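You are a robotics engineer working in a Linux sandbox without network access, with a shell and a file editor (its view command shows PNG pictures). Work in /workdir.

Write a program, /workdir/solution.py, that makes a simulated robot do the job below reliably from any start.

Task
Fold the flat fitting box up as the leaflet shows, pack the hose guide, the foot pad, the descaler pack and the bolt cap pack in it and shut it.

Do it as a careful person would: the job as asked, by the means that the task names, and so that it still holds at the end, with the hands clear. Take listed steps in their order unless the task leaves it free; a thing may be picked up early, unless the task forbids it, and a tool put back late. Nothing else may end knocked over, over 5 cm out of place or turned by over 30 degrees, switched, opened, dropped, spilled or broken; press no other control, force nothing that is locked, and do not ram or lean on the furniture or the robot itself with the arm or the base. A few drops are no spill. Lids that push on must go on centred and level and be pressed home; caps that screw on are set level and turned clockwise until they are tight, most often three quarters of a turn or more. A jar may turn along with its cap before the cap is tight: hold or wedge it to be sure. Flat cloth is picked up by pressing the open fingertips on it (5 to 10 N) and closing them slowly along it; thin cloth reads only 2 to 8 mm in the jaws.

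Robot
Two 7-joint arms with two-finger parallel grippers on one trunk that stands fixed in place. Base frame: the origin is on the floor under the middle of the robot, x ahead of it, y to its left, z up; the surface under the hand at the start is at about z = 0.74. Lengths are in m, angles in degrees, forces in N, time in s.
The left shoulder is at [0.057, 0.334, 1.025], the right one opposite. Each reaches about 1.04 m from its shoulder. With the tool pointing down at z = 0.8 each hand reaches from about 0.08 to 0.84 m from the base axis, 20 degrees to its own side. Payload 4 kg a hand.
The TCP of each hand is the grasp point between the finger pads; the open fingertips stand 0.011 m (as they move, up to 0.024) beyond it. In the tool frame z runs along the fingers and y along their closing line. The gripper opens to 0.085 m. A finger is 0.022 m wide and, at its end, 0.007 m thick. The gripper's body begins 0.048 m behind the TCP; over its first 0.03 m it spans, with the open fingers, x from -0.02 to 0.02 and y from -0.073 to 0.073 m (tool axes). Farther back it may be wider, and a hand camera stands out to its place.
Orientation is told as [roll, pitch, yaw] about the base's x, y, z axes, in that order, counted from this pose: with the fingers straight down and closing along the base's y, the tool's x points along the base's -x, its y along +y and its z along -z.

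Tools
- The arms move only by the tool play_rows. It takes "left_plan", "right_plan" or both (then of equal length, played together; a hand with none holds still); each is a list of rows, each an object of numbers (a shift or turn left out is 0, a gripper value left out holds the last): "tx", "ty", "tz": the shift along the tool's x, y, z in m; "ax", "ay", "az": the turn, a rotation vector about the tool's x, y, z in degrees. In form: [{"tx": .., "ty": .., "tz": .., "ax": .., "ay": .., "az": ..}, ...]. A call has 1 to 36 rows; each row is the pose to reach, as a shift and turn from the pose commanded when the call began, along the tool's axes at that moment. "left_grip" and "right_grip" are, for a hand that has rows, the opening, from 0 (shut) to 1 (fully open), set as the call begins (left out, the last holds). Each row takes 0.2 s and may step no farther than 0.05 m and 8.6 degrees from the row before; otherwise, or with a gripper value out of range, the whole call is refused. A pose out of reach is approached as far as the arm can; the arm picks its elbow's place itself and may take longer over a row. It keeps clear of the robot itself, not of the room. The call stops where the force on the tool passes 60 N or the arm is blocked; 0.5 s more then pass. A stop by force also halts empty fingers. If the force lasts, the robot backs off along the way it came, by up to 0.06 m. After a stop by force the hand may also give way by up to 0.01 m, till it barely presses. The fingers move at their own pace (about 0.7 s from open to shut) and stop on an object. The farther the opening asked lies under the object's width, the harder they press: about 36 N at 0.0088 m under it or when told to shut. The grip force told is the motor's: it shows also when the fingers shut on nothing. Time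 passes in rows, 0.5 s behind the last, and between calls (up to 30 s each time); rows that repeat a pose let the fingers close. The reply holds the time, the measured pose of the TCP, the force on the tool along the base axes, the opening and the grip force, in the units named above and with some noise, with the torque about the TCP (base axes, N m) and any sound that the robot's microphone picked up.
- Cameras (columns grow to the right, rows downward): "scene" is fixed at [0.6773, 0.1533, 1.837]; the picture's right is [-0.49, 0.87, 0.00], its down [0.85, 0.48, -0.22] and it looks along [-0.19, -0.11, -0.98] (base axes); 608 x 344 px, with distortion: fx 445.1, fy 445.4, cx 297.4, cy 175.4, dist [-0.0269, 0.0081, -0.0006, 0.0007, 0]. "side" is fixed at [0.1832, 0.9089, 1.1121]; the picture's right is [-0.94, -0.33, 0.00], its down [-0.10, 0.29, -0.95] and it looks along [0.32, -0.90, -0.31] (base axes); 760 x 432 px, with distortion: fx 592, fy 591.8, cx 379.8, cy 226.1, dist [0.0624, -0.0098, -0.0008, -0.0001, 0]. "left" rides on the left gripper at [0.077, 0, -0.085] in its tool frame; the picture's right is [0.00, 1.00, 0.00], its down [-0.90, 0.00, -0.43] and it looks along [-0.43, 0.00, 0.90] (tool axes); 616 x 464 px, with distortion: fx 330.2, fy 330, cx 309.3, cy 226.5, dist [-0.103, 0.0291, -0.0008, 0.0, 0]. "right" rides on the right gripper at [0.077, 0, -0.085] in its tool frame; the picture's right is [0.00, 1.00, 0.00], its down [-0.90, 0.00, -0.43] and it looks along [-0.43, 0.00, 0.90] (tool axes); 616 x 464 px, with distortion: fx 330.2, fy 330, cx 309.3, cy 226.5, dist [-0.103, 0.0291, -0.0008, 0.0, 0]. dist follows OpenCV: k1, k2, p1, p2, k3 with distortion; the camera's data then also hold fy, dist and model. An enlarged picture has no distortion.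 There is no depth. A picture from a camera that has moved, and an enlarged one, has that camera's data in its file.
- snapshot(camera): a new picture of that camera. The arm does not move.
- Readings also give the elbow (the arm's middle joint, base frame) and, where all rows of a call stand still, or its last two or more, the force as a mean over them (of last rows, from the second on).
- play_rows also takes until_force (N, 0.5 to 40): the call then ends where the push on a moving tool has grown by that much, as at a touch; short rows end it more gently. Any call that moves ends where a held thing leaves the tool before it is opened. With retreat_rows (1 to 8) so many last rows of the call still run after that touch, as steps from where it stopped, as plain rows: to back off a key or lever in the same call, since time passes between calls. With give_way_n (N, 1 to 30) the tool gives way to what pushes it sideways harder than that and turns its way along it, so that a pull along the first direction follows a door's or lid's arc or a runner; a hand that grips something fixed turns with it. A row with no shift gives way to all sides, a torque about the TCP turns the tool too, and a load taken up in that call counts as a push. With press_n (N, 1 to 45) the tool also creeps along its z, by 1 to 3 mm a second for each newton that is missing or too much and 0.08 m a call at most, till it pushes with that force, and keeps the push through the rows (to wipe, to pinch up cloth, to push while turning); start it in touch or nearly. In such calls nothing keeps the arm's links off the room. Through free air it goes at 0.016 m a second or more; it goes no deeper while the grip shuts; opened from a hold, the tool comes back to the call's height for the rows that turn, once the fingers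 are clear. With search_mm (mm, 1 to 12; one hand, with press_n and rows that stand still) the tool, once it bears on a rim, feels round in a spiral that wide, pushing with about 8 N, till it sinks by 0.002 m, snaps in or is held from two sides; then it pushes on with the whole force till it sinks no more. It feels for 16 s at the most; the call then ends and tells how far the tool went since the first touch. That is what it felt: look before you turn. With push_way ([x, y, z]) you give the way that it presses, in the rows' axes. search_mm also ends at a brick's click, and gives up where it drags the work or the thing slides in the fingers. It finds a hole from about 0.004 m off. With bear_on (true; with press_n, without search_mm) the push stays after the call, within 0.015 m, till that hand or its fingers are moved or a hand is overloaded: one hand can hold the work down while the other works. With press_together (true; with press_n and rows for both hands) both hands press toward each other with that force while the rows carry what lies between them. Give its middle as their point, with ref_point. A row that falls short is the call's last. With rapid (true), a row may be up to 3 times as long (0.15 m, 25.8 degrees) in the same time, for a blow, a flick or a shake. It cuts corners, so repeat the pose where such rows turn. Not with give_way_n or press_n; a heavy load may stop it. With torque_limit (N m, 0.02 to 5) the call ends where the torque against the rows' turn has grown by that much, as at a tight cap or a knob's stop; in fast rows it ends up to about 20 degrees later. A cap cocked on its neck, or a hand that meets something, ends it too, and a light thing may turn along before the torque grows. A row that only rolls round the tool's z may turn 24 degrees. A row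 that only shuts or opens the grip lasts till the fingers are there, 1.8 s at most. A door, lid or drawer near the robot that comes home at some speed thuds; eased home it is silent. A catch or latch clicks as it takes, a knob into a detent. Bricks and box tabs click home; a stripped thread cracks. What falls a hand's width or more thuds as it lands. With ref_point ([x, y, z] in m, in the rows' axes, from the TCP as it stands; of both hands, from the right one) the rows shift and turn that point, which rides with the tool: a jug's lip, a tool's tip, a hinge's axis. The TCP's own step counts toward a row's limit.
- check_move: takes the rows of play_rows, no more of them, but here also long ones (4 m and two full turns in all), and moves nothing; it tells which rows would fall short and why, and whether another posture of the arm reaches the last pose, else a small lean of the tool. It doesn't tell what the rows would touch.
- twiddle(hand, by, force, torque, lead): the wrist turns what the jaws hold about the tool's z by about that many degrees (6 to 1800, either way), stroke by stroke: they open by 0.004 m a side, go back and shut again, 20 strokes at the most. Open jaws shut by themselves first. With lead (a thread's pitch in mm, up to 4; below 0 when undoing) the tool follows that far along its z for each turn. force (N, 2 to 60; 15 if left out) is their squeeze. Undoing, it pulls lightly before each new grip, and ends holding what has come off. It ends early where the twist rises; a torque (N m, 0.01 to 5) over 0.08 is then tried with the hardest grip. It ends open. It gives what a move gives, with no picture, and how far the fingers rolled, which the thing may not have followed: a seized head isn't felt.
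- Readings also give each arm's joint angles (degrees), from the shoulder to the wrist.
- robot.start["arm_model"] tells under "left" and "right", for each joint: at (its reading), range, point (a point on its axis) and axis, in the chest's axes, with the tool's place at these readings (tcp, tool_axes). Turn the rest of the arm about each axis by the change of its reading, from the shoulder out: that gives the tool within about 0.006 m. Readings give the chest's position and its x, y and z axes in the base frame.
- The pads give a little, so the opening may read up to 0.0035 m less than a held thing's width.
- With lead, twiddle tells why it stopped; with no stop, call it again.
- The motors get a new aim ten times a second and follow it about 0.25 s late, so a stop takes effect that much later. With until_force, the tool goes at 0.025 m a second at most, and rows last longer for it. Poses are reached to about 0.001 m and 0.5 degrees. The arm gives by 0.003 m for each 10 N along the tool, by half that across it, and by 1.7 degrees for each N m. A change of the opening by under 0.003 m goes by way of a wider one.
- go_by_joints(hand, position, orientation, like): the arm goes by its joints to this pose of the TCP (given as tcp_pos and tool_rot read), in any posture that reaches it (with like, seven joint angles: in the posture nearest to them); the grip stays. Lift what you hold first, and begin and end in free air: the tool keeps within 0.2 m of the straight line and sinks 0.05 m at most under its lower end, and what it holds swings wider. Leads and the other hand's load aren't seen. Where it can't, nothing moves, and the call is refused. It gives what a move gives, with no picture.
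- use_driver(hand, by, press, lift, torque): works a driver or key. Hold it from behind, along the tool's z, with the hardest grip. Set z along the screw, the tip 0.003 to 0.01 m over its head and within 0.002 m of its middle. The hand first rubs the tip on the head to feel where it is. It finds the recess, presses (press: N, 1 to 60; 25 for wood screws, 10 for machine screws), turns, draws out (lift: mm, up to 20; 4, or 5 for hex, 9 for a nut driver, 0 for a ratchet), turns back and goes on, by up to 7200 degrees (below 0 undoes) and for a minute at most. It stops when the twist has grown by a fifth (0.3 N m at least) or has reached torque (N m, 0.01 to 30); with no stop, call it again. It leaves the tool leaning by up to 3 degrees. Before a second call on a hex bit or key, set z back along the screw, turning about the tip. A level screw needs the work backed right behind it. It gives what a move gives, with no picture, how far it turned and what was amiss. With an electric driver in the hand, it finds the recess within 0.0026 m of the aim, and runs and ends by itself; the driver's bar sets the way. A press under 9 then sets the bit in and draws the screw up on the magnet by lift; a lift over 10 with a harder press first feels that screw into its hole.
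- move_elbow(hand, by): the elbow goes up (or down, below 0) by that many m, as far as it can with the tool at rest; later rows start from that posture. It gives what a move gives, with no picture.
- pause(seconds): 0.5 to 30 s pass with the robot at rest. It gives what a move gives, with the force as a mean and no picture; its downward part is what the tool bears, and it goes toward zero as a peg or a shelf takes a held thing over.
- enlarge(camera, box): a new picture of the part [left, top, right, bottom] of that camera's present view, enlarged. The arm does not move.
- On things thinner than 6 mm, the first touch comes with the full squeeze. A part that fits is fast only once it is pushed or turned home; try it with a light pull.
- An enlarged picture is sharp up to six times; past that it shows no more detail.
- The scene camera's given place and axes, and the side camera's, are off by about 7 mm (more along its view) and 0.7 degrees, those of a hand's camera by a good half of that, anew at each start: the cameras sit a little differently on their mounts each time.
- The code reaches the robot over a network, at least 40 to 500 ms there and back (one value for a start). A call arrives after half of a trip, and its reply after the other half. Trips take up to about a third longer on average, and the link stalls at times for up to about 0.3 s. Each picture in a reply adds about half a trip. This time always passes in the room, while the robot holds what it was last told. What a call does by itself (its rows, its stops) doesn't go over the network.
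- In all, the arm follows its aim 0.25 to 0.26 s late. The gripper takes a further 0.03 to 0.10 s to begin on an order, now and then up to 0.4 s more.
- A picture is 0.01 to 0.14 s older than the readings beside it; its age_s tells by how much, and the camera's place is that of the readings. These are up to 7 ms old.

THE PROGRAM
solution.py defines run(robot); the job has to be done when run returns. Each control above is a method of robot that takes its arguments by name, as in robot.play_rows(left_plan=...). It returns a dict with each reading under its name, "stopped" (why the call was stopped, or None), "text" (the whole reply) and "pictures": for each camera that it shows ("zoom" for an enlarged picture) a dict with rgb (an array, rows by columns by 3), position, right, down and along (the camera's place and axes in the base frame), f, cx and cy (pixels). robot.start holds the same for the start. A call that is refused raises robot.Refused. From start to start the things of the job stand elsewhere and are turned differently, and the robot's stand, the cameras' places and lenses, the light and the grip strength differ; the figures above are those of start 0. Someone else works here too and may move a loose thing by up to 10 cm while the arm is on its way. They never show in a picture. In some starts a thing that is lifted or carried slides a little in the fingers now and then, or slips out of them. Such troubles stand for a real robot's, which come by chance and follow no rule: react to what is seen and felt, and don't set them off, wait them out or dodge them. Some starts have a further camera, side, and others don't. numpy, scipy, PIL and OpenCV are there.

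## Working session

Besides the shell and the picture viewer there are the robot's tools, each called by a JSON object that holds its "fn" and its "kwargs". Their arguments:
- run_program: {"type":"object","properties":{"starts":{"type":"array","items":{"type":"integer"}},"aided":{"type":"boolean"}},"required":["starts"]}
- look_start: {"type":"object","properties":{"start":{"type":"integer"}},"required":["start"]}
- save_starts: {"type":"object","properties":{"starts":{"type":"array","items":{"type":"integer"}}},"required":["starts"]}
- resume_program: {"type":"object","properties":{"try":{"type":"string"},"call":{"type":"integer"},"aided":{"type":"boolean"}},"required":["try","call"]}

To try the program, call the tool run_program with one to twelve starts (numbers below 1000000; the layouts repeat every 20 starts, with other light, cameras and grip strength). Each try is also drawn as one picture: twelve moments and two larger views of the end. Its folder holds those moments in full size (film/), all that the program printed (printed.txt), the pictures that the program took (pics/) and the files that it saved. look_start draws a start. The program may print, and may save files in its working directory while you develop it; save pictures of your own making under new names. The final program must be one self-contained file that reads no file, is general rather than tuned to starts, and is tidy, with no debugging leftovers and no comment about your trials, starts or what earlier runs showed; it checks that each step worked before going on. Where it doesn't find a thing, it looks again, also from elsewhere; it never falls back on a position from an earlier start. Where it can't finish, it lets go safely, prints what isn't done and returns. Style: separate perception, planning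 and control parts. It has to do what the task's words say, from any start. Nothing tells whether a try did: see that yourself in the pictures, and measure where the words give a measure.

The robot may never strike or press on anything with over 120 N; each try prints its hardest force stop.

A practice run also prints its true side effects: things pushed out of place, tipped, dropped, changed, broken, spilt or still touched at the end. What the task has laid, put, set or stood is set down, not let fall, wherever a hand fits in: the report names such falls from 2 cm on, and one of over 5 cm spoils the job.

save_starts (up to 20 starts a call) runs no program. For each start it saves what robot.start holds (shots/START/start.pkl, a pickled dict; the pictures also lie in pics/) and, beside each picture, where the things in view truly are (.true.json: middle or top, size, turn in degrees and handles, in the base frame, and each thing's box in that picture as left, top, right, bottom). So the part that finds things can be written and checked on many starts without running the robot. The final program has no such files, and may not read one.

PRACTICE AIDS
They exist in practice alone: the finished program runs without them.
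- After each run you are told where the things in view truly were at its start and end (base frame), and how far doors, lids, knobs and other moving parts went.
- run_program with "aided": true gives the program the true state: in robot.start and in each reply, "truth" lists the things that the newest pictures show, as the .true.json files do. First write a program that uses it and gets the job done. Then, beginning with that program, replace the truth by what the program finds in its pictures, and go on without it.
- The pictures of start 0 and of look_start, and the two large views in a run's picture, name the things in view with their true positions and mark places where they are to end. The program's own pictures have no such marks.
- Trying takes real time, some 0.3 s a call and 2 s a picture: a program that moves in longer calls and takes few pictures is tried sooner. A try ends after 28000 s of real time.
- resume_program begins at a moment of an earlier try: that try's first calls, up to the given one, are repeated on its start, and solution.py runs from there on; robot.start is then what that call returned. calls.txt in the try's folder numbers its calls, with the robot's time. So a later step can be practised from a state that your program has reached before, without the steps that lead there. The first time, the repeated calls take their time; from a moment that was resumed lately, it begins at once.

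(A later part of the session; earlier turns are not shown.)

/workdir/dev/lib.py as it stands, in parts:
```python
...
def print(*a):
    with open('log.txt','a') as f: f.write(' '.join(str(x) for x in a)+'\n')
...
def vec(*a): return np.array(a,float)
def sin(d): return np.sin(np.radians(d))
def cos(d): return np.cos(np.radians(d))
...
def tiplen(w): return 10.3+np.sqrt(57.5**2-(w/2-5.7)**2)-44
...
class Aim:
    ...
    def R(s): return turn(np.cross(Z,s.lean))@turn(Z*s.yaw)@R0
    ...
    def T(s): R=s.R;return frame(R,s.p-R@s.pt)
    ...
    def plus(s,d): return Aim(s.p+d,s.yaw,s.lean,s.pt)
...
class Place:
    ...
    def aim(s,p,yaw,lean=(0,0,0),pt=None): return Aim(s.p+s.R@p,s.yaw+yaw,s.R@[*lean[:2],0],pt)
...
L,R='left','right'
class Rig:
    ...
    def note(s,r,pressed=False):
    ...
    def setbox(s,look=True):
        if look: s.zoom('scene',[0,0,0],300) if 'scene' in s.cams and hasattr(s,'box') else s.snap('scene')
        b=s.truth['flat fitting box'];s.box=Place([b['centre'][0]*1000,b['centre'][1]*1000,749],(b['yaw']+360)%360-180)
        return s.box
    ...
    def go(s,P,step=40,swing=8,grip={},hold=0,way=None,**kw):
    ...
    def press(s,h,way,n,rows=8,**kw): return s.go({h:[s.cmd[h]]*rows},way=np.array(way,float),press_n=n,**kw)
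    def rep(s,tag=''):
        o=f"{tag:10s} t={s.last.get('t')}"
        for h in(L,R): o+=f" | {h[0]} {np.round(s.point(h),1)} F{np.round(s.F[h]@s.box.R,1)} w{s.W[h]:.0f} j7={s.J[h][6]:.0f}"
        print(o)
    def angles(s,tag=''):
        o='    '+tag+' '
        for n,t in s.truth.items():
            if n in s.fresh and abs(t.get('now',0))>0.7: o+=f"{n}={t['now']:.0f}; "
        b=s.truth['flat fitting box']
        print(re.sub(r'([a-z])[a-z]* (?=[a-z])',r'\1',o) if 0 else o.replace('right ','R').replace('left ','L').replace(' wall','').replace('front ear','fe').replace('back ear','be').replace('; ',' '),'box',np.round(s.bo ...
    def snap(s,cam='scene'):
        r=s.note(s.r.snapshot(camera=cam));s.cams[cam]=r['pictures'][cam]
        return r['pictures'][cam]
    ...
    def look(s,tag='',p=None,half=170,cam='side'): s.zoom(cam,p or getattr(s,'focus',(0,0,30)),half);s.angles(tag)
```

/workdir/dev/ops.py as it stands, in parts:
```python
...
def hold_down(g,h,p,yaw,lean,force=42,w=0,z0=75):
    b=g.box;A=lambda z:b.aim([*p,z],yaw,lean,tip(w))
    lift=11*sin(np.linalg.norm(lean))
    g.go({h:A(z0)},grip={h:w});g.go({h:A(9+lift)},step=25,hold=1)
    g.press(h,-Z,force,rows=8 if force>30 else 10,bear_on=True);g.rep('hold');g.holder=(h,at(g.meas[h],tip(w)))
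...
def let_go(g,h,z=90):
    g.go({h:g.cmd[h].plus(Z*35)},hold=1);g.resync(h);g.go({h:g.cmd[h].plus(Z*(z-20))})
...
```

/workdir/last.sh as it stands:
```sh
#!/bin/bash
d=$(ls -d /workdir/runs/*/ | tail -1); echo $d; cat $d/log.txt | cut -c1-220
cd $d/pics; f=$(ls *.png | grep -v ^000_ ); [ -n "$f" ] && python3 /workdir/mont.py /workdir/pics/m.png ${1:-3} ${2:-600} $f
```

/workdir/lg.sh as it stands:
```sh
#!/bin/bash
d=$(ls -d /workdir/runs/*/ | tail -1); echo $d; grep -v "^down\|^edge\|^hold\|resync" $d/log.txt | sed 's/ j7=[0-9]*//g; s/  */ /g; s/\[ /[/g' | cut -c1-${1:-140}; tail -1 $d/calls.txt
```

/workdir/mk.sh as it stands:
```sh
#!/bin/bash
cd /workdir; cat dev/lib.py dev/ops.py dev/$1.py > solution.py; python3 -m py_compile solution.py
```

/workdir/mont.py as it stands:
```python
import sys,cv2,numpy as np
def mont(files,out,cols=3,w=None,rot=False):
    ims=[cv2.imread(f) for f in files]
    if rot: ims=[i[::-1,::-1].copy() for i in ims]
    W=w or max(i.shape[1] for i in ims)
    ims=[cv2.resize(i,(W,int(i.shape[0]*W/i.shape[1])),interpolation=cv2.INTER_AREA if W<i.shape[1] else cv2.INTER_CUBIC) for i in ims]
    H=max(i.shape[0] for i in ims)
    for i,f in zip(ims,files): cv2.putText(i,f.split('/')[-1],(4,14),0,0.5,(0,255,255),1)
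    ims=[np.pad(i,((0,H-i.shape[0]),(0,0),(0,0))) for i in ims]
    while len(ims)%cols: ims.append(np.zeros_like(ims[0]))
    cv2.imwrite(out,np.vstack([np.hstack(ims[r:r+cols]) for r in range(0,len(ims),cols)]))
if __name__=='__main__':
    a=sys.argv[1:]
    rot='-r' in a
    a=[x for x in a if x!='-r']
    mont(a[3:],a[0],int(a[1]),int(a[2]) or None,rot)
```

```bash
cd /workdir; cat >> dev/ops.py <<'E'
def dirv(a): return vec(0,cos(a),sin(a))
def touching(b,c,n,yaw,lean):
    A=b.aim(c,yaw,lean,vec(0,0,tiplen(0)-3));m=A.R.T@(b.R@n)
    return A.plus(b.R@n*(3+8*abs(m[0])+4*abs(m[1])))
def lid_aim(b,u,A,q,phi,lean,h=8,out=0):
    beta=min(90,180-A-h);hinge=vec(u,-81.5,1.5)+53.1*dirv(180-beta);corner=hinge+153*dirv(A)
    k=np.clip(q/8+0.5,0,1);n=dirv(A+90-k*phi)
    c=corner+(q*dirv(A) if q<0 else q*dirv(A-phi))+n*(1.5+out)
    return touching(b,c,n,0,lean)
E
cat > dev/e6.py <<'E'
def run(robot):
    g=Rig(robot);g.snap('side');b=g.setbox();g.angles('start')
    lk=lambda t:(g.rep(t),g.look(t,(0,-40,90),230))
    let_go(g,L,110);g.go({L:b.aim([0,10,110],0,Y*25),R:b.aim([0,-370,90],0,-Y*40)},hold=2)
    hold_down(g,L,(0,5),0,Y*25,25);b=g.setbox()
    P=lambda A,out=0:lid_aim(b,0,A,20,57,-Y*40,h=min(8,180-A),out=out)
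    g.go({R:[P(180,15).plus(Z*50),P(180,15).plus(Z*8),P(180)]},step=20,hold=1);lk('hook')
    for As in((175,170,160),(150,140,130),(120,110,100),(90,85,78)):
        g.go({R:[P(A) for A in As]},step=25,hold=1);lk(f'A{As[-1]}')
    g.note(g.r.pause(seconds=2))
    g.go({R:[P(A) for A in(90,105,120,135)]+[P(135,30)]},step=30,hold=2);lk('free')
    let_go(g,L,110)
E
./mk.sh e6
```

```text
(no output)
```

{"fn": "resume_program", "kwargs": {"try": "034_start0", "call": 234, "aided": true}}

```text
start 0: the program ran to its end; ended at 347 s after 24 calls; force stops 0; side effects: none; picture: runs/035_start0/film.png
truly, at the start (base frame, m): flat fitting box middle [0.544, 0.112, 0.75], turned -177.0 degrees; hose guide middle [0.635, 0.36, 0.757], turned -113.0 degrees; flat fitting box inside top [0.544, 0.11, 0.752], turned -177.0 degrees; foot pad middle [0.516, 0.437, 0.757], turned 99.0 degrees; descaler pack middle [0.615, -0.373, 0.757], turned -59.0 degrees; bolt cap pack middle [0.46, -0.355, 0.757], turned 102.0 degrees; flat fitting box inner wall middle [0.535, 0.279, 0.75], turned to -0.0 degrees (shut 90.0, open 0.0); flat fitting box wall top middle [0.537, 0.25, 0.75], turned to -0.0 degrees (shut 90.0, open 0.0); flat fitting box right front ear middle [0.423, 0.213, 0.75], turned to -0.0 degrees (shut 90.0, open 0.0); flat fitting box front wall middle [0.538, 0.22, 0.75], turned to -0.0 degrees (shut 90.0, open 0.0); flat fitting box right side middle [0.428, 0.106, 0.75], turned to -0.0 degrees (shut 90.0, open 0.0); flat fitting box left front ear middle [0.654, 0.225, 0.75], turned to -0.0 degrees (shut 90.0, open 0.0); flat fitting box right lid wing middle [0.45, -0.108, 0.75], turned to 0.0 degrees (shut 90.0, open 0.0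); flat fitting box left side middle [0.659, 0.118, 0.75], turned to -0.0 degrees (shut 90.0, open 0.0); flat fitting box lid flap middle [0.56, -0.197, 0.75], turned to 0.0 degrees (shut 90.0, open 0.0); flat fitting box lid middle [0.555, -0.099, 0.75], turned to 0.0 degrees (shut 90.0, open 0.0)
truly, at the end (base frame, m): flat fitting box middle [0.561, 0.126, 0.75], turned -175.0 degrees; hose guide middle [0.636, 0.36, 0.757], turned -113.0 degrees; flat fitting box inside top [0.561, 0.124, 0.752], turned -175.0 degrees; foot pad middle [0.517, 0.437, 0.757], turned 99.0 degrees; descaler pack middle [0.616, -0.373, 0.757], turned -60.0 degrees; bolt cap pack middle [0.461, -0.355, 0.757], turned 102.0 degrees; flat fitting box wall top middle [0.554, 0.204, 0.803], turned to 92.4 degrees (shut 90.0, open 0.0); flat fitting box inner wall middle [0.555, 0.2, 0.777], turned to 86.8 degrees (shut 90.0, open 0.0); flat fitting box front wall middle [0.554, 0.207, 0.777], turned to 89.5 degrees (shut 90.0, open 0.0); flat fitting box left side middle [0.65, 0.133, 0.777], turned to 89.7 degrees (shut 90.0, open 0.0); flat fitting box right side middle [0.472, 0.118, 0.777], turned to 89.7 degrees (shut 90.0, open 0.0); flat fitting box left front ear middle [0.614, 0.209, 0.777], turned to 89.6 degrees (shut 90.0, open 0.0); flat fitting box right front ear middle [0.495, 0.199, 0.777], turned to 89.6 degrees (shut 90.0, open 0.0); flat fitting box left back ear middle [0.628, 0.05, 0.777], turned to 84.6 degrees (shut 90.0, open 0.0); flat fitting box right back ear middle [0.509, 0.04, 0.777], turned to 85.1 degrees (shut 90.0, open 0.0); flat fitting box lid flap middle [0.587, -0.173, 0.769], turned to 57.2 degrees (shut 90.0, open 0.0)
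truly, parts that move: flat fitting box inner wall turns from 90 (shut) to 0 (open) degrees: -0 at the start, -0 to 91.4 on the way, 86.8 at the end; flat fitting box wall top turns from 90 (shut) to 0 (open) degrees: -0 at the start, -0 to 93.9 on the way, 92.4 at the end; flat fitting box right front ear turns from 90 (shut) to 0 (open) degrees: -0 at the start, -0 to 90.2 on the way, 89.6 at the end; flat fitting box front wall turns from 90 (shut) to 0 (open) degrees: -0 at the start, -0 to 90.5 on the way, 89.5 at the end; flat fitting box right side turns from 90 (shut) to 0 (open) degrees: -0 at the start, -0 to 89.7 on the way, 89.7 at the end; flat fitting box left front ear turns from 90 (shut) to 0 (open) degrees: -0 at the start, -0 to 89.6 on the way, 89.6 at the end; flat fitting box right lid wing turns from 90 (shut) to 0 (open) degrees: 0 at the start, 0 to 153.6 on the way, 89.2 at the end; flat fitting box left side turns from 90 (shut) to 0 (open) degrees: -0 at the start, -0 to 89.7 on the way, 89.7 at the end
```

```bash
cd /workdir; cat > lg2.sh <<'E'
#!/bin/bash
/workdir/lg.sh 240 | sed 's/Rside=89 //; s/Lside=89 //; s/front=90 //; s/top=88 //; s/inner=91 //; s/[RL]fe=90 //g; s/lid wing/w/g; s/lid flap/flap/'
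E
chmod +x lg2.sh; ./lg2.sh; ./last.sh 4 480 >/dev/null
```

```text
/workdir/runs/035_start0/
 >> 4.25 times; it has an f, cx and cy of its own
 start flap=57 Rbe=85 Lbe=85 Rw=89 Lw=90 box [0. 0. 1.] 0.0 0
hook t=330.7 | l [5.7 2.9 4.7] F[-2.6 0.3 22.4] w0 | r [1.8 -306.2 13.4] F[-0.5 1.1 0.4] w0
 hook flap=50 Rbe=85 Lbe=85 Rside=90 Lside=90 top=94 inner=87 box [1. 11. 1.] 0.0 0
A160 t=332.5 | l [5.8 2.8 4.5] F[-2. 0.8 24.6] w0 | r [1.5 -290.5 83.6] F[-0.3 -0.6 -0.2] w0
 A160 back=7 flap=63 Rbe=85 Lbe=85 Rside=90 Lside=90 top=94 inner=87 box [1. 11. 1.] 0.0 0
A130 t=334.6 | l [5.9 2.7 4.5] F[-2.4 1. 23.4] w0 | r [1.3 -220.2 174.8] F[0.2 0.8 -0.1] w0
 A130 Rbe=85 Lbe=85 Rside=90 Lside=90 top=94 inner=87 box [2. 10.9 1. ] 0.0 0
A100 t=336.9 | l [5.9 2.7 4.5] F[-1.8 0.5 24.7] w0 | r [-0.9 -112.9 219.3] F[0.4 0.2 -0.9] w0
 A100 Rbe=85 Lbe=85 Rside=90 Lside=90 top=94 inner=87 box [2. 10.9 1. ] 0.0 0
A78 t=338.7 | l [6. 2.6 4.5] F[-3.1 -0.4 23.5] w0 | r [-1.4 -32. 215.7] F[-0.3 0.4 -0.2] w0
 A78 Rbe=85 Lbe=85 Rside=90 Lside=90 top=94 inner=87 box [1.9 9.9 1. ] 0.0 0
free t=344.2 | l [6.1 2.6 4.4] F[-2.1 0.5 23.9] w0 | r [1.5 -265.4 168.5] F[-0.2 -0.5 0.1] w0
 free Rbe=85 Lbe=85 Rside=90 Lside=90 top=94 inner=87 box [1.9 9.9 1. ] 0.0 0
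258 346.6 s play_rows
```

```bash
cd /workdir; cat runs/035_start0/log.txt | head -8 | cut -c1-200
```

```text
   >> 4.25 times; it has an f, cx and cy of its own
    start lid flap=57 Rbe=85 Lbe=85 Rlid wing=89 Llid wing=90 Rside=89 Lside=89  box [0. 0. 1.] 0.0 0
  resync left [-6.   4.4 -3.8]
  resync left [-2.3 -0.1 -0. ]
hold       t=328.2 | l [1.8 5.2 9.7] F[-3.4 -0.6 24.9] w0 j7=128 | r [   0.7 -370.7   89.9] F[0.2 0.2 0.6] w0 j7=175
hook       t=330.7 | l [5.7 2.9 4.7] F[-2.6  0.3 22.4] w0 j7=128 | r [   1.8 -306.2   13.4] F[-0.5  1.1  0.4] w0 j7=164
    hook lid flap=50 Rbe=85 Lbe=85 Rside=90 Lside=90 top=94 inner=87 front=90 Rfe=90  box [ 1. 11.  1.] 0.0 0
  resync right [ 1.5 -0.8  1.1]
```

View /workdir/pics/m.png

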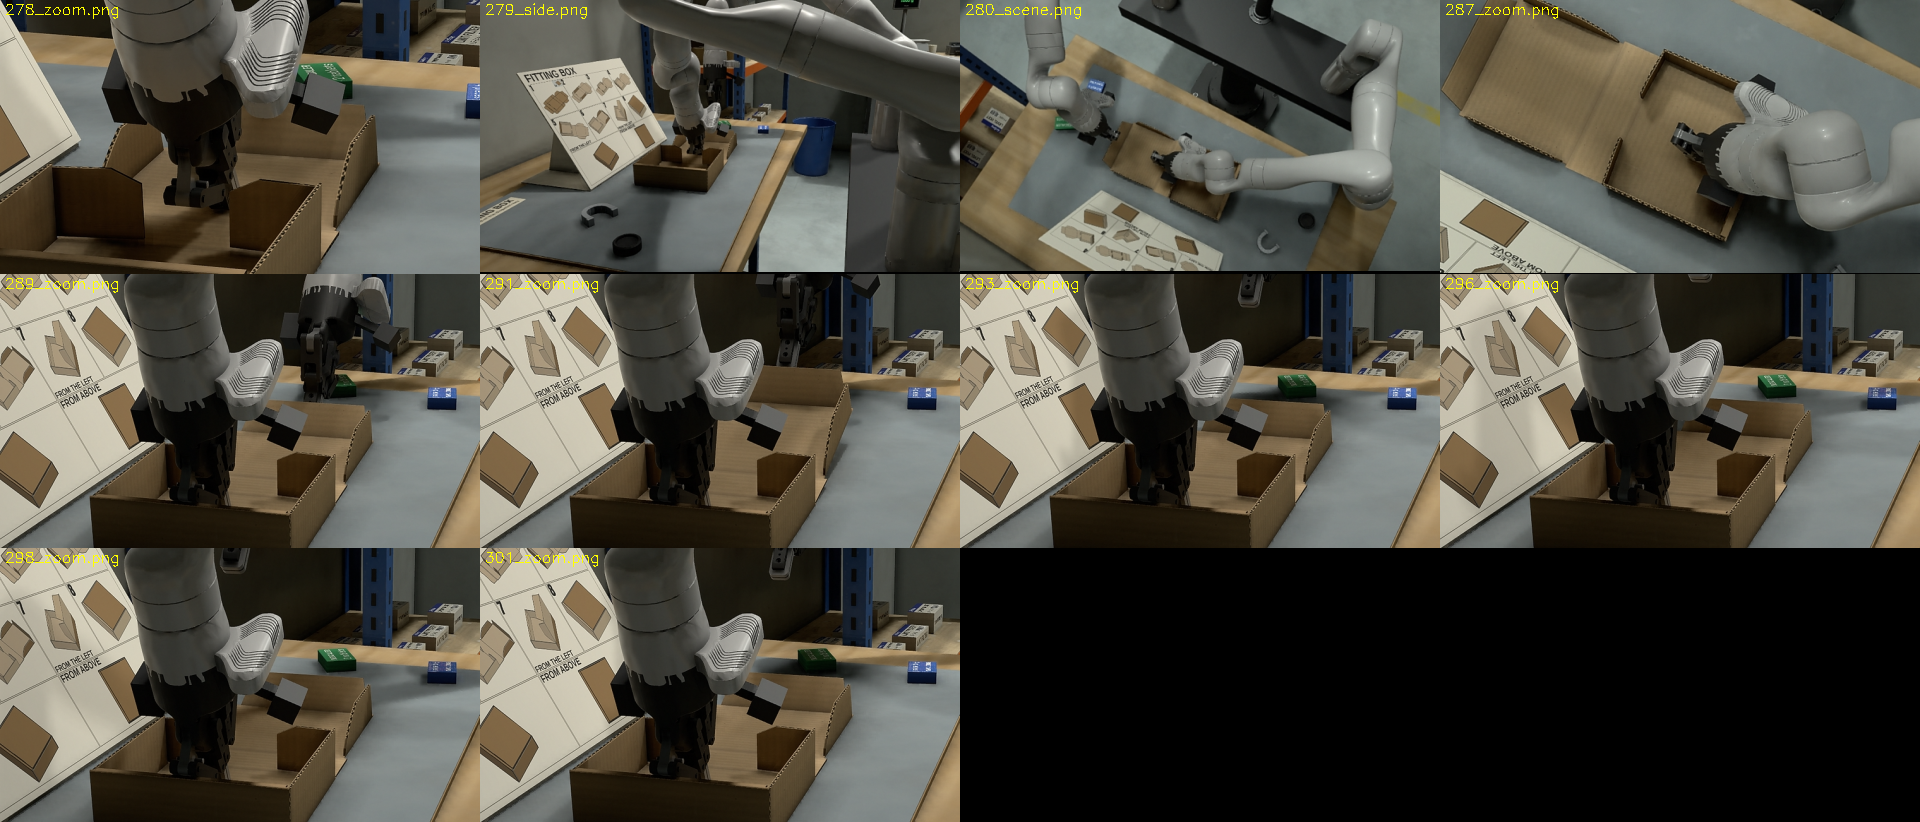

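```bash
cd /workdir; grep -o "^[a-z0-9]* .*j7=[-0-9]*" runs/027_start0/log.txt runs/034_start0/log.txt runs/033_start0/log.txt| sed -E 's/F\[[^]]*\]//g; s/  */ /g; s/runs.//; s/_start0.log.txt//' | awk 'NR%4==1' | cut -c1-130; python3 - <<'E'
import pickle
s=pickle.load(open('/workdir/shots/0/start.pkl','rb'))
am=s['arm_model']
for h in am:
    for k in('point','axis'): print(h,k,am[h][k])
E
```

```text
027:hold t=7.6 | l [ 99.7 37.8 121.4] w85 j7=54 | r [ -1.1 -43.2 4.3] w0 j7=147
027:62 t=26.3 | l [119.5 34.5 38. ] w0 j7=59 | r [ 0.2 -41.2 4.1] w0 j7=147
027:cr151 t=32.4 | l [52.8 34.8 27.9] w0 j7=51 | r [ 0.6 -41. 4.3] w0 j7=147
027:down t=61.0 | l [ 0.2 44.3 4.3] w0 j7=143 | r [-145.6 -35.2 0.5] w85 j7=38
027:cr133 t=76.4 | l [ 3.8 43.2 4.4] w0 j7=143 | r [-64.5 -33.9 36.2] w0 j7=36
027:cr164 t=80.9 | l [ 4.2 43.2 4.6] w0 j7=143 | r [-49.9 -33.9 18.4] w0 j7=37
027:ear40 t=111.3 | l [ 0.6 44.2 4.5] w0 j7=143 | r [ 71.4 -121. 16.1] w0 j7=148
027:ear t=141.6 | l [54.9 46.6 14.5] w0 j7=129 | r [ -1. -32. 3.5] w0 j7=145
034:down t=232.3 | l [ 0.1 -170.7 4.4] w0 j7=122 | r [ 135.5 -245.3 0.6] w85 j7=74
034:cr134 t=248.0 | l [ 1.1 -173.8 4.3] w0 j7=122 | r [ 61.8 -244.7 33.3] w0 j7=79
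034:down t=263.3 | l [ -1. -169.5 4.5] w0 j7=122 | r [-135.5 -244. 0.1] w86 j7=71
034:cr132 t=278.6 | l [ 1.3 -169.7 4.4] w0 j7=122 | r [ -63.9 -246.2 32.7] w0 j7=70
034:down t=296.4 | l [ 0.8 -169.9 4.3] w0 j7=122 | r [ 0.6 -340.4 0.3] w85 j7=155
034:cr99 t=311.7 | l [ 1. -169. 4.5] w0 j7=122 | r [ 0.9 -287.6 39. ] w0 j7=156
033:over t=202.6 | l [54. 77.9 24.4] w9 j7=126 | r [-49.8 78. 66.2] w0 j7=106
033:p45 t=210.3 | l [55.3 78.6 21.3] w10 j7=126 | r [-48.8 80.4 59.3] w0 j7=105
left point [[0.06, 0.33, -0.1284], [0.0567, 0.3342, 0.0], [0.1444, 0.4103, 0.1756], [0.233, 0.4768, 0.3545], [0.3884, 0.3417, 0.3214], [0.4687, 0.2752, 0.3029], [0.4686, 0.2751, 0.1355]]
left axis [[0.0, 0.0, -1.0], [-0.6129, 0.7901, 0.0], [0.4353, 0.3376, 0.8346], [0.4639, 0.7104, -0.5293], [0.7596, -0.6264, -0.175], [0.6362, 0.7715, 0.0001], [0.0003, -0.0001, -1.0]]
right point [[0.06, -0.33, -0.1284], [0.0584, -0.3351, 0.0], [0.1215, -0.3609, 0.1991], [0.1828, -0.3756, 0.4], [0.342, -0.242, 0.3832], [0.4247, -0.1765, 0.3739], [0.4248, -0.1762, 0.2064]]
right axis [[0.0, 0.0, 1.0], [0.2897, 0.9571, 0.0], [-0.3086, 0.0934, -0.9466], [-0.5791, 0.771, 0.2649], [-0.7816, -0.6175, 0.0884], [-0.6199, 0.7847, 0.0001], [-0.0012, -0.001, 1.0]]
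```

```bash
cd /workdir; cat >> dev/ops.py <<'E'
def hold_front(g,u=45,force=30):
    b=g.box;A=lambda z:b.aim([u,84,z],0,Y*30)
    g.go({L:A(110)},grip={L:0},hold=2);g.go({L:A(62)},step=25,hold=1)
    g.press(L,-Z,force,rows=8,bear_on=True);g.rep('hold')
    f=g.F[L]@b.R;want=vec(0,0.12*force,0);d=(f-want)*0.6;d[2]=0
    g.go({L:[g.cmd[L].plus(b.R@d)]*5},way=-Z,press_n=force,bear_on=True);g.rep('eased')
E
cat > dev/e6.py <<'E'
def run(robot):
    g=Rig(robot);g.snap('side');b=g.setbox();g.angles('start')
    lk=lambda t:(g.rep(t),g.look(t,(0,-40,90),230))
    let_go(g,L,110);g.go({L:b.aim([45,84,120],0,Y*30),R:b.aim([0,-370,90],0,-Y*40-X*10)},hold=2);b=g.setbox()
    hold_front(g);b=g.setbox()
    P=lambda A,out=0:lid_aim(b,0,A,20,57,-Y*40-X*10,h=min(8,180-A),out=out)
    g.go({R:[P(180,15).plus(Z*50),P(180,15).plus(Z*8),P(180)]},step=20,hold=1);lk('hook')
    for As in((175,170,160),(150,140,130),(120,110,100),(90,85,78)):
        g.go({R:[P(A) for A in As]},step=25,hold=1);lk(f'A{As[-1]}')
    g.note(g.r.pause(seconds=2))
    g.go({R:[P(A) for A in(90,105,120,135)]+[P(135,30)]},step=30,hold=2);lk('free');g.snap('scene');g.angles('end')
E
./mk.sh e6
```

```text
(no output)
```

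{"fn": "resume_program", "kwargs": {"try": "034_start0", "call": 234, "aided": true}}

```text
start 0: the program ran to its end; ended at 346 s after 25 calls; force stops 0; side effects: none; picture: runs/036_start0/film.png
truly, at the start (base frame, m): flat fitting box middle [0.544, 0.112, 0.75], turned -177.0 degrees; hose guide middle [0.635, 0.36, 0.757], turned -113.0 degrees; flat fitting box inside top [0.544, 0.11, 0.752], turned -177.0 degrees; foot pad middle [0.516, 0.437, 0.757], turned 99.0 degrees; descaler pack middle [0.615, -0.373, 0.757], turned -59.0 degrees; bolt cap pack middle [0.46, -0.355, 0.757], turned 102.0 degrees; flat fitting box inner wall middle [0.535, 0.279, 0.75], turned to -0.0 degrees (shut 90.0, open 0.0); flat fitting box wall top middle [0.537, 0.25, 0.75], turned to -0.0 degrees (shut 90.0, open 0.0); flat fitting box right front ear middle [0.423, 0.213, 0.75], turned to -0.0 degrees (shut 90.0, open 0.0); flat fitting box front wall middle [0.538, 0.22, 0.75], turned to -0.0 degrees (shut 90.0, open 0.0); flat fitting box right side middle [0.428, 0.106, 0.75], turned to -0.0 degrees (shut 90.0, open 0.0); flat fitting box left front ear middle [0.654, 0.225, 0.75], turned to -0.0 degrees (shut 90.0, open 0.0); flat fitting box right lid wing middle [0.45, -0.108, 0.75], turned to 0.0 degrees (shut 90.0, open 0.0); flat fitting box left side middle [0.659, 0.118, 0.75], turned to -0.0 degrees (shut 90.0, open 0.0); flat fitting box lid flap middle [0.56, -0.197, 0.75], turned to 0.0 degrees (shut 90.0, open 0.0); flat fitting box lid middle [0.555, -0.099, 0.75], turned to 0.0 degrees (shut 90.0, open 0.0)
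truly, at the end (base frame, m): flat fitting box middle [0.563, 0.11, 0.751], turned -176.0 degrees; hose guide middle [0.636, 0.36, 0.757], turned -113.0 degrees; flat fitting box inside top [0.563, 0.108, 0.752], turned -176.0 degrees; foot pad middle [0.517, 0.437, 0.757], turned 99.0 degrees; descaler pack middle [0.616, -0.373, 0.757], turned -60.0 degrees; bolt cap pack middle [0.461, -0.355, 0.757], turned 102.0 degrees; flat fitting box left front ear middle [0.617, 0.192, 0.777], turned to 89.6 degrees (shut 90.0, open 0.0); flat fitting box front wall middle [0.557, 0.191, 0.777], turned to 89.5 degrees (shut 90.0, open 0.0); flat fitting box inner wall middle [0.557, 0.184, 0.778], turned to 91.9 degrees (shut 90.0, open 0.0); flat fitting box wall top middle [0.557, 0.188, 0.804], turned to 87.3 degrees (shut 90.0, open 0.0); flat fitting box right front ear middle [0.497, 0.184, 0.777], turned to 89.6 degrees (shut 90.0, open 0.0); flat fitting box left side middle [0.652, 0.116, 0.777], turned to 89.2 degrees (shut 90.0, open 0.0); flat fitting box right side middle [0.474, 0.103, 0.777], turned to 89.4 degrees (shut 90.0, open 0.0); flat fitting box lid flap middle [0.584, -0.189, 0.769], turned to 57.3 degrees (shut 90.0, open 0.0); fitting box kit board middle [0.639, 0.048, 0.744], turned -87.0 degrees; flat fitting box left back ear middle [0.629, 0.033, 0.778], turned to 84.4 degrees (shut 90.0, open 0.0)
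truly, parts that move: flat fitting box inner wall turns from 90 (shut) to 0 (open) degrees: -0 at the start, -0 to 91.9 on the way, 91.9 at the end; flat fitting box wall top turns from 90 (shut) to 0 (open) degrees: -0 at the start, -0 to 87.8 on the way, 87.3 at the end; flat fitting box right front ear turns from 90 (shut) to 0 (open) degrees: -0 at the start, -0 to 89.6 on the way, 89.6 at the end; flat fitting box front wall turns from 90 (shut) to 0 (open) degrees: -0 at the start, -0 to 90.5 on the way, 89.5 at the end; flat fitting box right side turns from 90 (shut) to 0 (open) degrees: -0 at the start, -0 to 89.4 on the way, 89.4 at the end; flat fitting box left front ear turns from 90 (shut) to 0 (open) degrees: -0 at the start, -0 to 89.6 on the way, 89.6 at the end; flat fitting box right lid wing turns from 90 (shut) to 0 (open) degrees: 0 at the start, 0 to 89.2 on the way, 89.1 at the end; flat fitting box left side turns from 90 (shut) to 0 (open) degrees: -0 at the start, -0 to 89.2 on the way, 89.2 at the end
```

```bash
cd /workdir; grep "^hold" $(ls -d runs/*/ | tail -1)log.txt; ./lg2.sh; ./last.sh 4 480 >/dev/null
```

```text
hold       t=327.8 | l [45.2 83.9 44.9] F[-6.9  4.1 28.5] w0 j7=146 | r [   4.4 -374.7   91.1] F[ 0.3  0.1 -0.2] w0 j7=172
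/workdir/runs/036_start0/
 >> 4.25 times; it has an f, cx and cy of its own
 start flap=57 Rbe=85 Lbe=85 Rw=89 Lw=90 box [0. 0. 1.] 0.0 0
eased t=329.4 | l [45.3 84.8 44. ] F[-0.5 4. 30.1] w0 | r [4.5 -374.7 91.1] F[-0.4 0. 0. ] w0
hook t=331.9 | l [47.1 93.4 44.1] F[-1.1 10.8 29.6] w0 | r [6.9 -322.1 24.5] F[-4.2 -22.8 22.6] w0
 hook flap=42 Lbe=85 Rw=89 Lw=90 inner=92 box [2.4 4.8 1. ] 0.0 0
A160 t=333.6 | l [47. 93.2 44. ] F[-0.5 11.2 29.5] w0 | r [1.9 -290.5 82.8] F[-0.1 -0.5 0.1] w0
 A160 lid=6 flap=71 Lbe=85 Rw=89 Lw=90 inner=92 box [2.4 4.8 1. ] 0.0 0
A130 t=335.9 | l [40.5 87.7 11.2] F[0.2 -0.4 0.4] w0 | r [3.4 -221.5 175.4] F[-0.3 -1.4 1.1] w0
 A130 flap=57 Lbe=84 Rw=89 Lw=90 inner=92 top=87 box [1.7 -3.2 2. ] -1.0 0
A100 t=338.0 | l [40.8 88. 11.7] F[-0.2 0.1 -0.1] w0 | r [1.8 -113.3 220.7] F[-0. -0.3 0.2] w0
 A100 Rbe=85 Lbe=84 Rw=89 Lw=90 inner=92 top=87 box [1.7 -3.2 2. ] -1.0 0
A78 t=339.9 | l [40.8 88. 11.7] F[-0.3 0.2 -0.5] w0 | r [2.1 -32.8 216.4] F[0.2 -0.3 -0.2] w0
 A78 Rbe=85 Lbe=84 Rw=89 inner=92 top=87 box [1.7 -3.2 2. ] -1.0 0
free t=345.4 | l [40.8 88. 11.7] F[-0. 0.1 -0.1] w0 | r [0.8 -265.6 170.2] F[-0.1 -1. 0.4] w0
 free flap=57 Lbe=84 Rw=89 Lw=90 inner=92 top=87 box [1.7 -3.2 2. ] -1.0 0
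 end flap=57 Lbe=84 Rw=89 Lw=90 inner=92 top=87 box [1.7 -3.2 2. ] -1.0 0
259 345.6 s snapshot
```

View /workdir/pics/m.png

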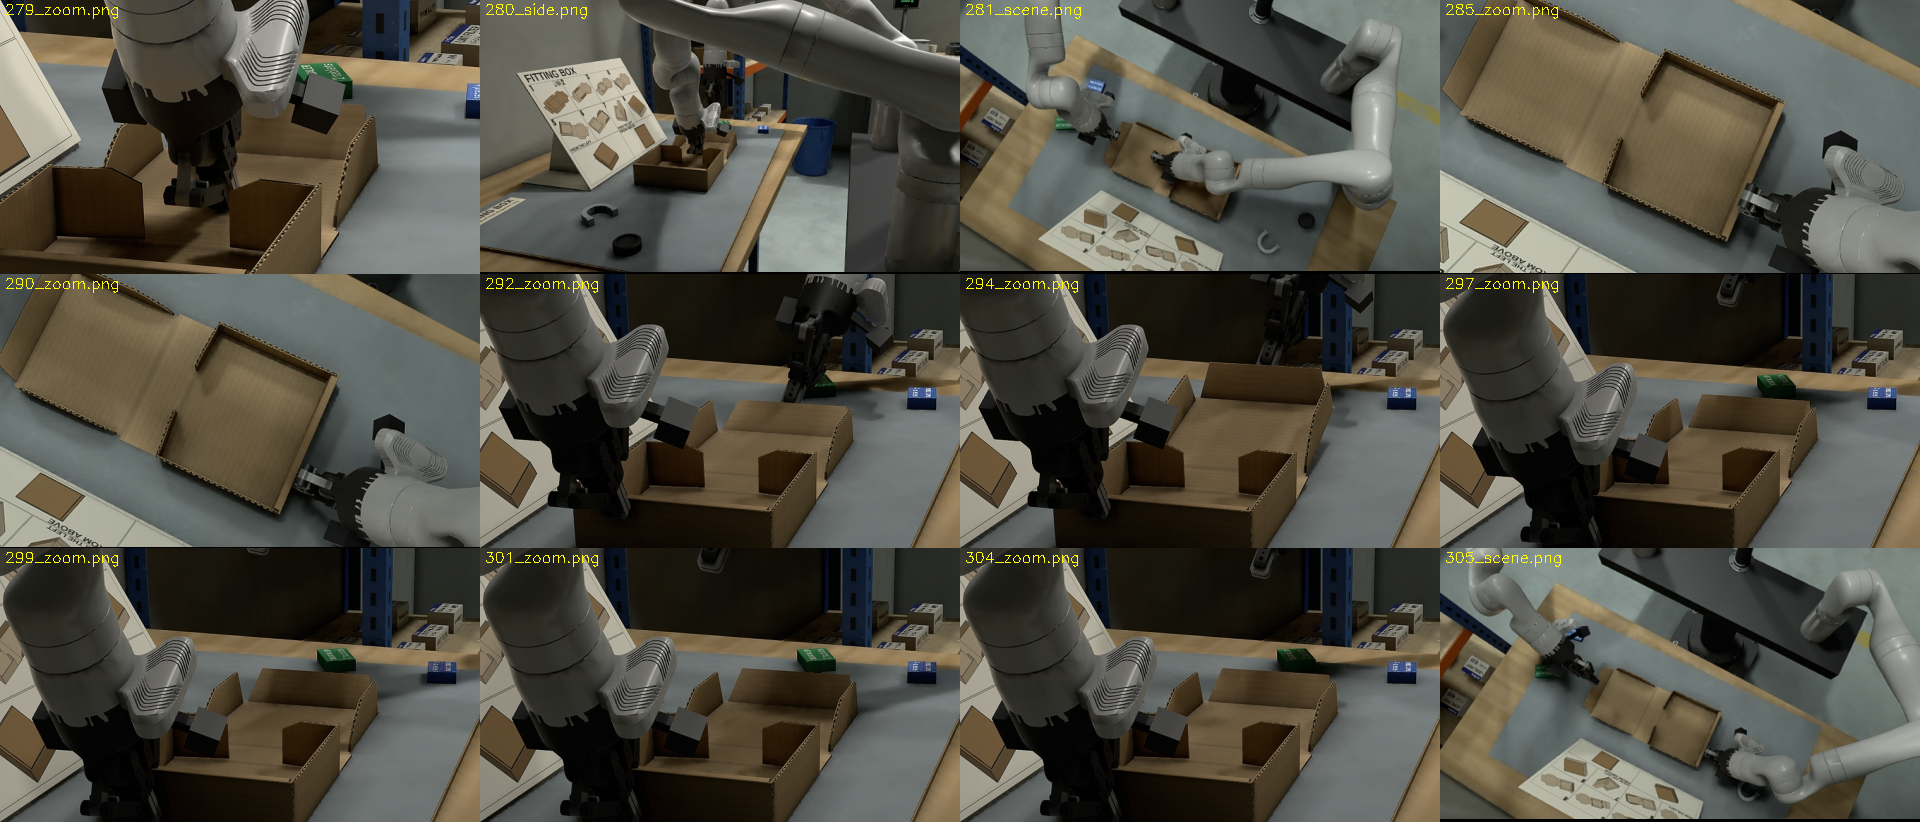

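```bash
cd /workdir; python3 - <<'E'
import cv2,numpy as np
ims=[]
for f,box in(('runs/036_start0/pics/292_zoom.png',(100,280,340,434)),('runs/036_start0/pics/290_zoom.png',(400,230,640,384)),('runs/036_start0/pics/292_zoom.png',(440,90,680,244)),('runs/031_start0/pics/174_zoom.png',(440,80,680,234))):
    im=cv2.imread(f);c=im[box[1]:box[3],box[0]:box[2]];c=(255*(c/255.)**0.5).astype('uint8');ims.append(cv2.resize(c,(720,462),interpolation=cv2.INTER_CUBIC))
cv2.imwrite('pics/m.png',np.vstack([np.hstack(ims[:2]),np.hstack(ims[2:])]))
E
head -9 runs/036_start0/log.txt | cut -c1-170
```

```text
   >> 4.25 times; it has an f, cx and cy of its own
    start lid flap=57 Rbe=85 Lbe=85 Rlid wing=89 Llid wing=90 Rside=89 Lside=89 inner=91  box [0. 0. 1.] 0.0 0
  resync left [-6.   4.1 -3.8]
  resync left [-2.3  0.5 -0.3]
hold       t=327.8 | l [45.2 83.9 44.9] F[-6.9  4.1 28.5] w0 j7=146 | r [   4.4 -374.7   91.1] F[ 0.3  0.1 -0.2] w0 j7=172
eased      t=329.4 | l [45.3 84.8 44. ] F[-0.5  4.  30.1] w0 j7=146 | r [   4.5 -374.7   91.1] F[-0.4  0.   0. ] w0 j7=172
hook       t=331.9 | l [47.1 93.4 44.1] F[-1.1 10.8 29.6] w0 j7=146 | r [   6.9 -322.1   24.5] F[ -4.2 -22.8  22.6] w0 j7=162
    hook lid flap=42 Lbe=85 Rlid wing=89 Llid wing=90 Rside=89 Lside=89 inner=92 top=88 front=90  box [2.4 4.8 1. ] 0.0 0
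A160       t=333.6 | l [47.  93.2 44. ] F[-0.5 11.2 29.5] w0 j7=146 | r [   1.9 -290.5   82.8] F[-0.1 -0.5  0.1] w0 j7=157
```

View /workdir/pics/m.png

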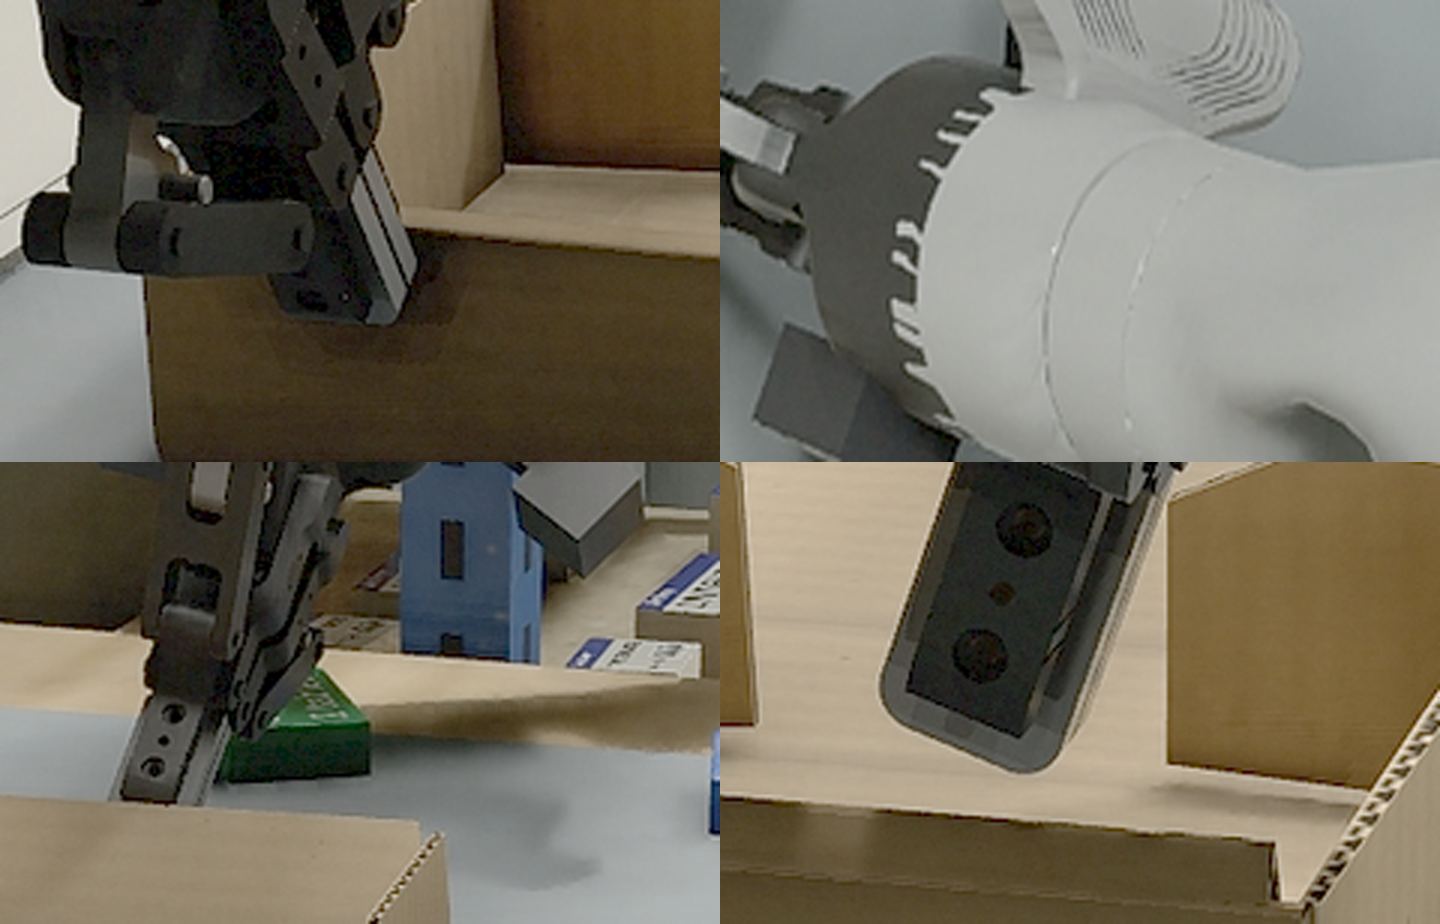

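```bash
cd /workdir; python3 - <<'E'
s=open('/workdir/dev/ops.py').read()
s=s.replace("def hold_front(g,u=45,force=30):","def hold_front(g,u=70,force=22):").replace("A=lambda z:b.aim([u,84,z],0,Y*30)","A=lambda z:b.aim([u,73.5,z],0,Y*40)").replace("g.go({L:A(62)},step=25,hold=1)","g.go({L:A(65)},step=25,hold=2)")
open('/workdir/dev/ops.py','w').write(s)
E
cat > dev/e6.py <<'E'
def run(robot):
    g=Rig(robot);g.snap('side');b=g.setbox();g.angles('start')
    lk=lambda t:(g.rep(t),g.look(t,(0,-90,90),230))
    let_go(g,L,110);g.go({L:b.aim([70,74,120],0,Y*40),R:b.aim([0,-370,90],-15,-Y*40-X*10)},hold=2);b=g.setbox()
    hold_front(g);b=g.setbox()
    P=lambda A,out=0,phi=80:lid_aim(b,0,A,20,phi,-Y*40,h=min(10,(180-A)*0.4),out=out)
    S=P(180,10,57)
    g.go({R:[S.plus(-S.R[:,2]*60),S,P(180,0,65)]},step=20,hold=1);lk('hook')
    for As in((178,175,170,160),(150,140,130),(120,110,100),(90,85,78)):
        g.go({R:[P(A,0,80 if A<176 else 72) for A in As]},step=25,hold=1);lk(f'A{As[-1]}')
    g.note(g.r.pause(seconds=2))
    g.go({R:[P(A) for A in(90,105,120,135)]+[P(135,30)]},step=30,hold=2);lk('free');g.snap('scene');g.angles('end')
E
./mk.sh e6
```

```text
(no output)
```

{"fn": "resume_program", "kwargs": {"try": "034_start0", "call": 234, "aided": true}}

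```text
start 0: the program ran to its end; ended at 346 s after 25 calls; force stops 0; side effects: fitbox roll is still touched; picture: runs/037_start0/film.png
truly, at the start (base frame, m): flat fitting box middle [0.544, 0.112, 0.75], turned -177.0 degrees; hose guide middle [0.635, 0.36, 0.757], turned -113.0 degrees; flat fitting box inside top [0.544, 0.11, 0.752], turned -177.0 degrees; foot pad middle [0.516, 0.437, 0.757], turned 99.0 degrees; descaler pack middle [0.615, -0.373, 0.757], turned -59.0 degrees; bolt cap pack middle [0.46, -0.355, 0.757], turned 102.0 degrees; flat fitting box inner wall middle [0.535, 0.279, 0.75], turned to -0.0 degrees (shut 90.0, open 0.0); flat fitting box wall top middle [0.537, 0.25, 0.75], turned to -0.0 degrees (shut 90.0, open 0.0); flat fitting box right front ear middle [0.423, 0.213, 0.75], turned to -0.0 degrees (shut 90.0, open 0.0); flat fitting box front wall middle [0.538, 0.22, 0.75], turned to -0.0 degrees (shut 90.0, open 0.0); flat fitting box right side middle [0.428, 0.106, 0.75], turned to -0.0 degrees (shut 90.0, open 0.0); flat fitting box left front ear middle [0.654, 0.225, 0.75], turned to -0.0 degrees (shut 90.0, open 0.0); flat fitting box right lid wing middle [0.45, -0.108, 0.75], turned to 0.0 degrees (shut 90.0, open 0.0); flat fitting box left side middle [0.659, 0.118, 0.75], turned to -0.0 degrees (shut 90.0, open 0.0); flat fitting box lid flap middle [0.56, -0.197, 0.75], turned to 0.0 degrees (shut 90.0, open 0.0); flat fitting box lid middle [0.555, -0.099, 0.75], turned to 0.0 degrees (shut 90.0, open 0.0)
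truly, at the end (base frame, m): flat fitting box middle [0.562, 0.115, 0.75], turned -175.0 degrees; hose guide middle [0.636, 0.36, 0.757], turned -113.0 degrees; flat fitting box inside top [0.562, 0.113, 0.752], turned -175.0 degrees; foot pad middle [0.517, 0.437, 0.757], turned 99.0 degrees; descaler pack middle [0.616, -0.373, 0.757], turned -60.0 degrees; bolt cap pack middle [0.461, -0.355, 0.757], turned 102.0 degrees; flat fitting box lid flap middle [0.58, -0.115, 0.91], turned to 57.6 degrees (shut 90.0, open 0.0); flat fitting box left front ear middle [0.615, 0.198, 0.777], turned to 90.1 degrees (shut 90.0, open 0.0); flat fitting box wall top middle [0.555, 0.192, 0.804], turned to 87.8 degrees (shut 90.0, open 0.0); flat fitting box front wall middle [0.555, 0.196, 0.777], turned to 90.5 degrees (shut 90.0, open 0.0); flat fitting box inner wall middle [0.556, 0.189, 0.777], turned to 91.4 degrees (shut 90.0, open 0.0); flat fitting box left side middle [0.651, 0.122, 0.777], turned to 89.2 degrees (shut 90.0, open 0.0); flat fitting box lid middle [0.576, -0.064, 0.835], turned to 6.4 degrees (shut 90.0, open 0.0); flat fitting box right front ear middle [0.496, 0.188, 0.777], turned to 90.1 degrees (shut 90.0, open 0.0); flat fitting box left lid wing middle [0.659, -0.045, 0.852], turned to 90.0 degrees (shut 90.0, open 0.0); flat fitting box right lid wing middle [0.491, -0.059, 0.852], turned to 89.1 degrees (shut 90.0, open 0.0)
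truly, parts that move: flat fitting box inner wall turns from 90 (shut) to 0 (open) degrees: -0 at the start, -0 to 91.4 on the way, 91.4 at the end; flat fitting box wall top turns from 90 (shut) to 0 (open) degrees: -0 at the start, -0 to 87.8 on the way, 87.8 at the end; flat fitting box right front ear turns from 90 (shut) to 0 (open) degrees: -0 at the start, -0 to 90.1 on the way, 90.1 at the end; flat fitting box front wall turns from 90 (shut) to 0 (open) degrees: -0 at the start, -0 to 90.5 on the way, 90.5 at the end; flat fitting box right side turns from 90 (shut) to 0 (open) degrees: -0 at the start, -0 to 89.4 on the way, 89.4 at the end; flat fitting box left front ear turns from 90 (shut) to 0 (open) degrees: -0 at the start, -0 to 90.1 on the way, 90.1 at the end; flat fitting box right lid wing turns from 90 (shut) to 0 (open) degrees: 0 at the start, 0 to 89.2 on the way, 89.1 at the end; flat fitting box left side turns from 90 (shut) to 0 (open) degrees: -0 at the start, -0 to 89.2 on the way, 89.2 at the end
```

```bash
cd /workdir; grep "^hold" $(ls -d runs/*/ | tail -1)log.txt; ./lg2.sh; ./last.sh 4 400 >/dev/null
```

```text
hold       t=328.0 | l [70.5 72.5 57.1] F[-4.1  1.5 22.8] w0 j7=153 | r [   4.9 -373.9   91.2] F[-0.  -0.1 -0.4] w0 j7=162
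/workdir/runs/037_start0/
 >> 4.25 times; it has an f, cx and cy of its own
 start flap=57 Rbe=85 Lbe=85 Rw=89 Lw=90 box [0. 0. 1.] 0.0 0
eased t=329.6 | l [70.5 72.4 57.2] F[-1.7 2. 22.2] w0 | r [5. -373.9 91.1] F[0.3 -0.1 0.3] w0
hook t=332.0 | l [69.6 72.4 57.2] F[-1.1 3.1 21.2] w0 | r [0.6 -303.6 14.7] F[0.9 -0.8 0.3] w0
 hook lid=1 flap=67 Lbe=85 Rw=89 Lw=90 box [0. 0. 1.] 0.0 0
A160 t=333.9 | l [69.7 72.4 57.2] F[-1.4 3. 21.4] w0 | r [0.5 -282. 85.2] F[-0. -1.6 0.3] w0
 A160 lid=10 flap=70 Lbe=85 Rw=89 Lw=90 box [0. 0. 1.] 0.0 0
A130 t=336.1 | l [69.7 72.4 57.2] F[-1.5 2.2 20.8] w0 | r [0.8 -212.2 171. ] F[-1.4 -1.7 0. ] w0
 A130 lid=18 flap=69 Lbe=85 Rw=89 Lw=90 box [0. 0. 1.] 0.0 0
A100 t=338.2 | l [69.7 72.3 57.2] F[-0.7 2.3 20.9] w0 | r [-0.4 -109.1 214.3] F[0.5 0.3 1.7] w0
 A100 lid=18 flap=65 Lbe=88 Rw=89 Lw=90 box [-1. 0.1 1. ] 0.0 0
A78 t=339.9 | l [69.8 72.3 57.2] F[-0.5 2.1 20.8] w0 | r [-1.5 -28.3 209.6] F[-0.2 0.1 2.2] w0
 A78 lid=19 flap=67 Lbe=89 Rw=89 Lw=90 box [-1. 0.1 1. ] 0.0 0
free t=345.4 | l [69.9 72.2 57.2] F[-0.9 2.2 20.5] w0 | r [0.3 -251.4 176.6] F[-0.1 -0.5 0.4] w0
 free lid=6 flap=58 Lbe=85 Rw=89 Lw=90 box [0. 0. 1.] 0.0 0
 end lid=6 flap=58 Lbe=85 Rw=89 Lw=90 box [0. 0. 1.] 0.0 0
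259 345.7 s snapshot
```

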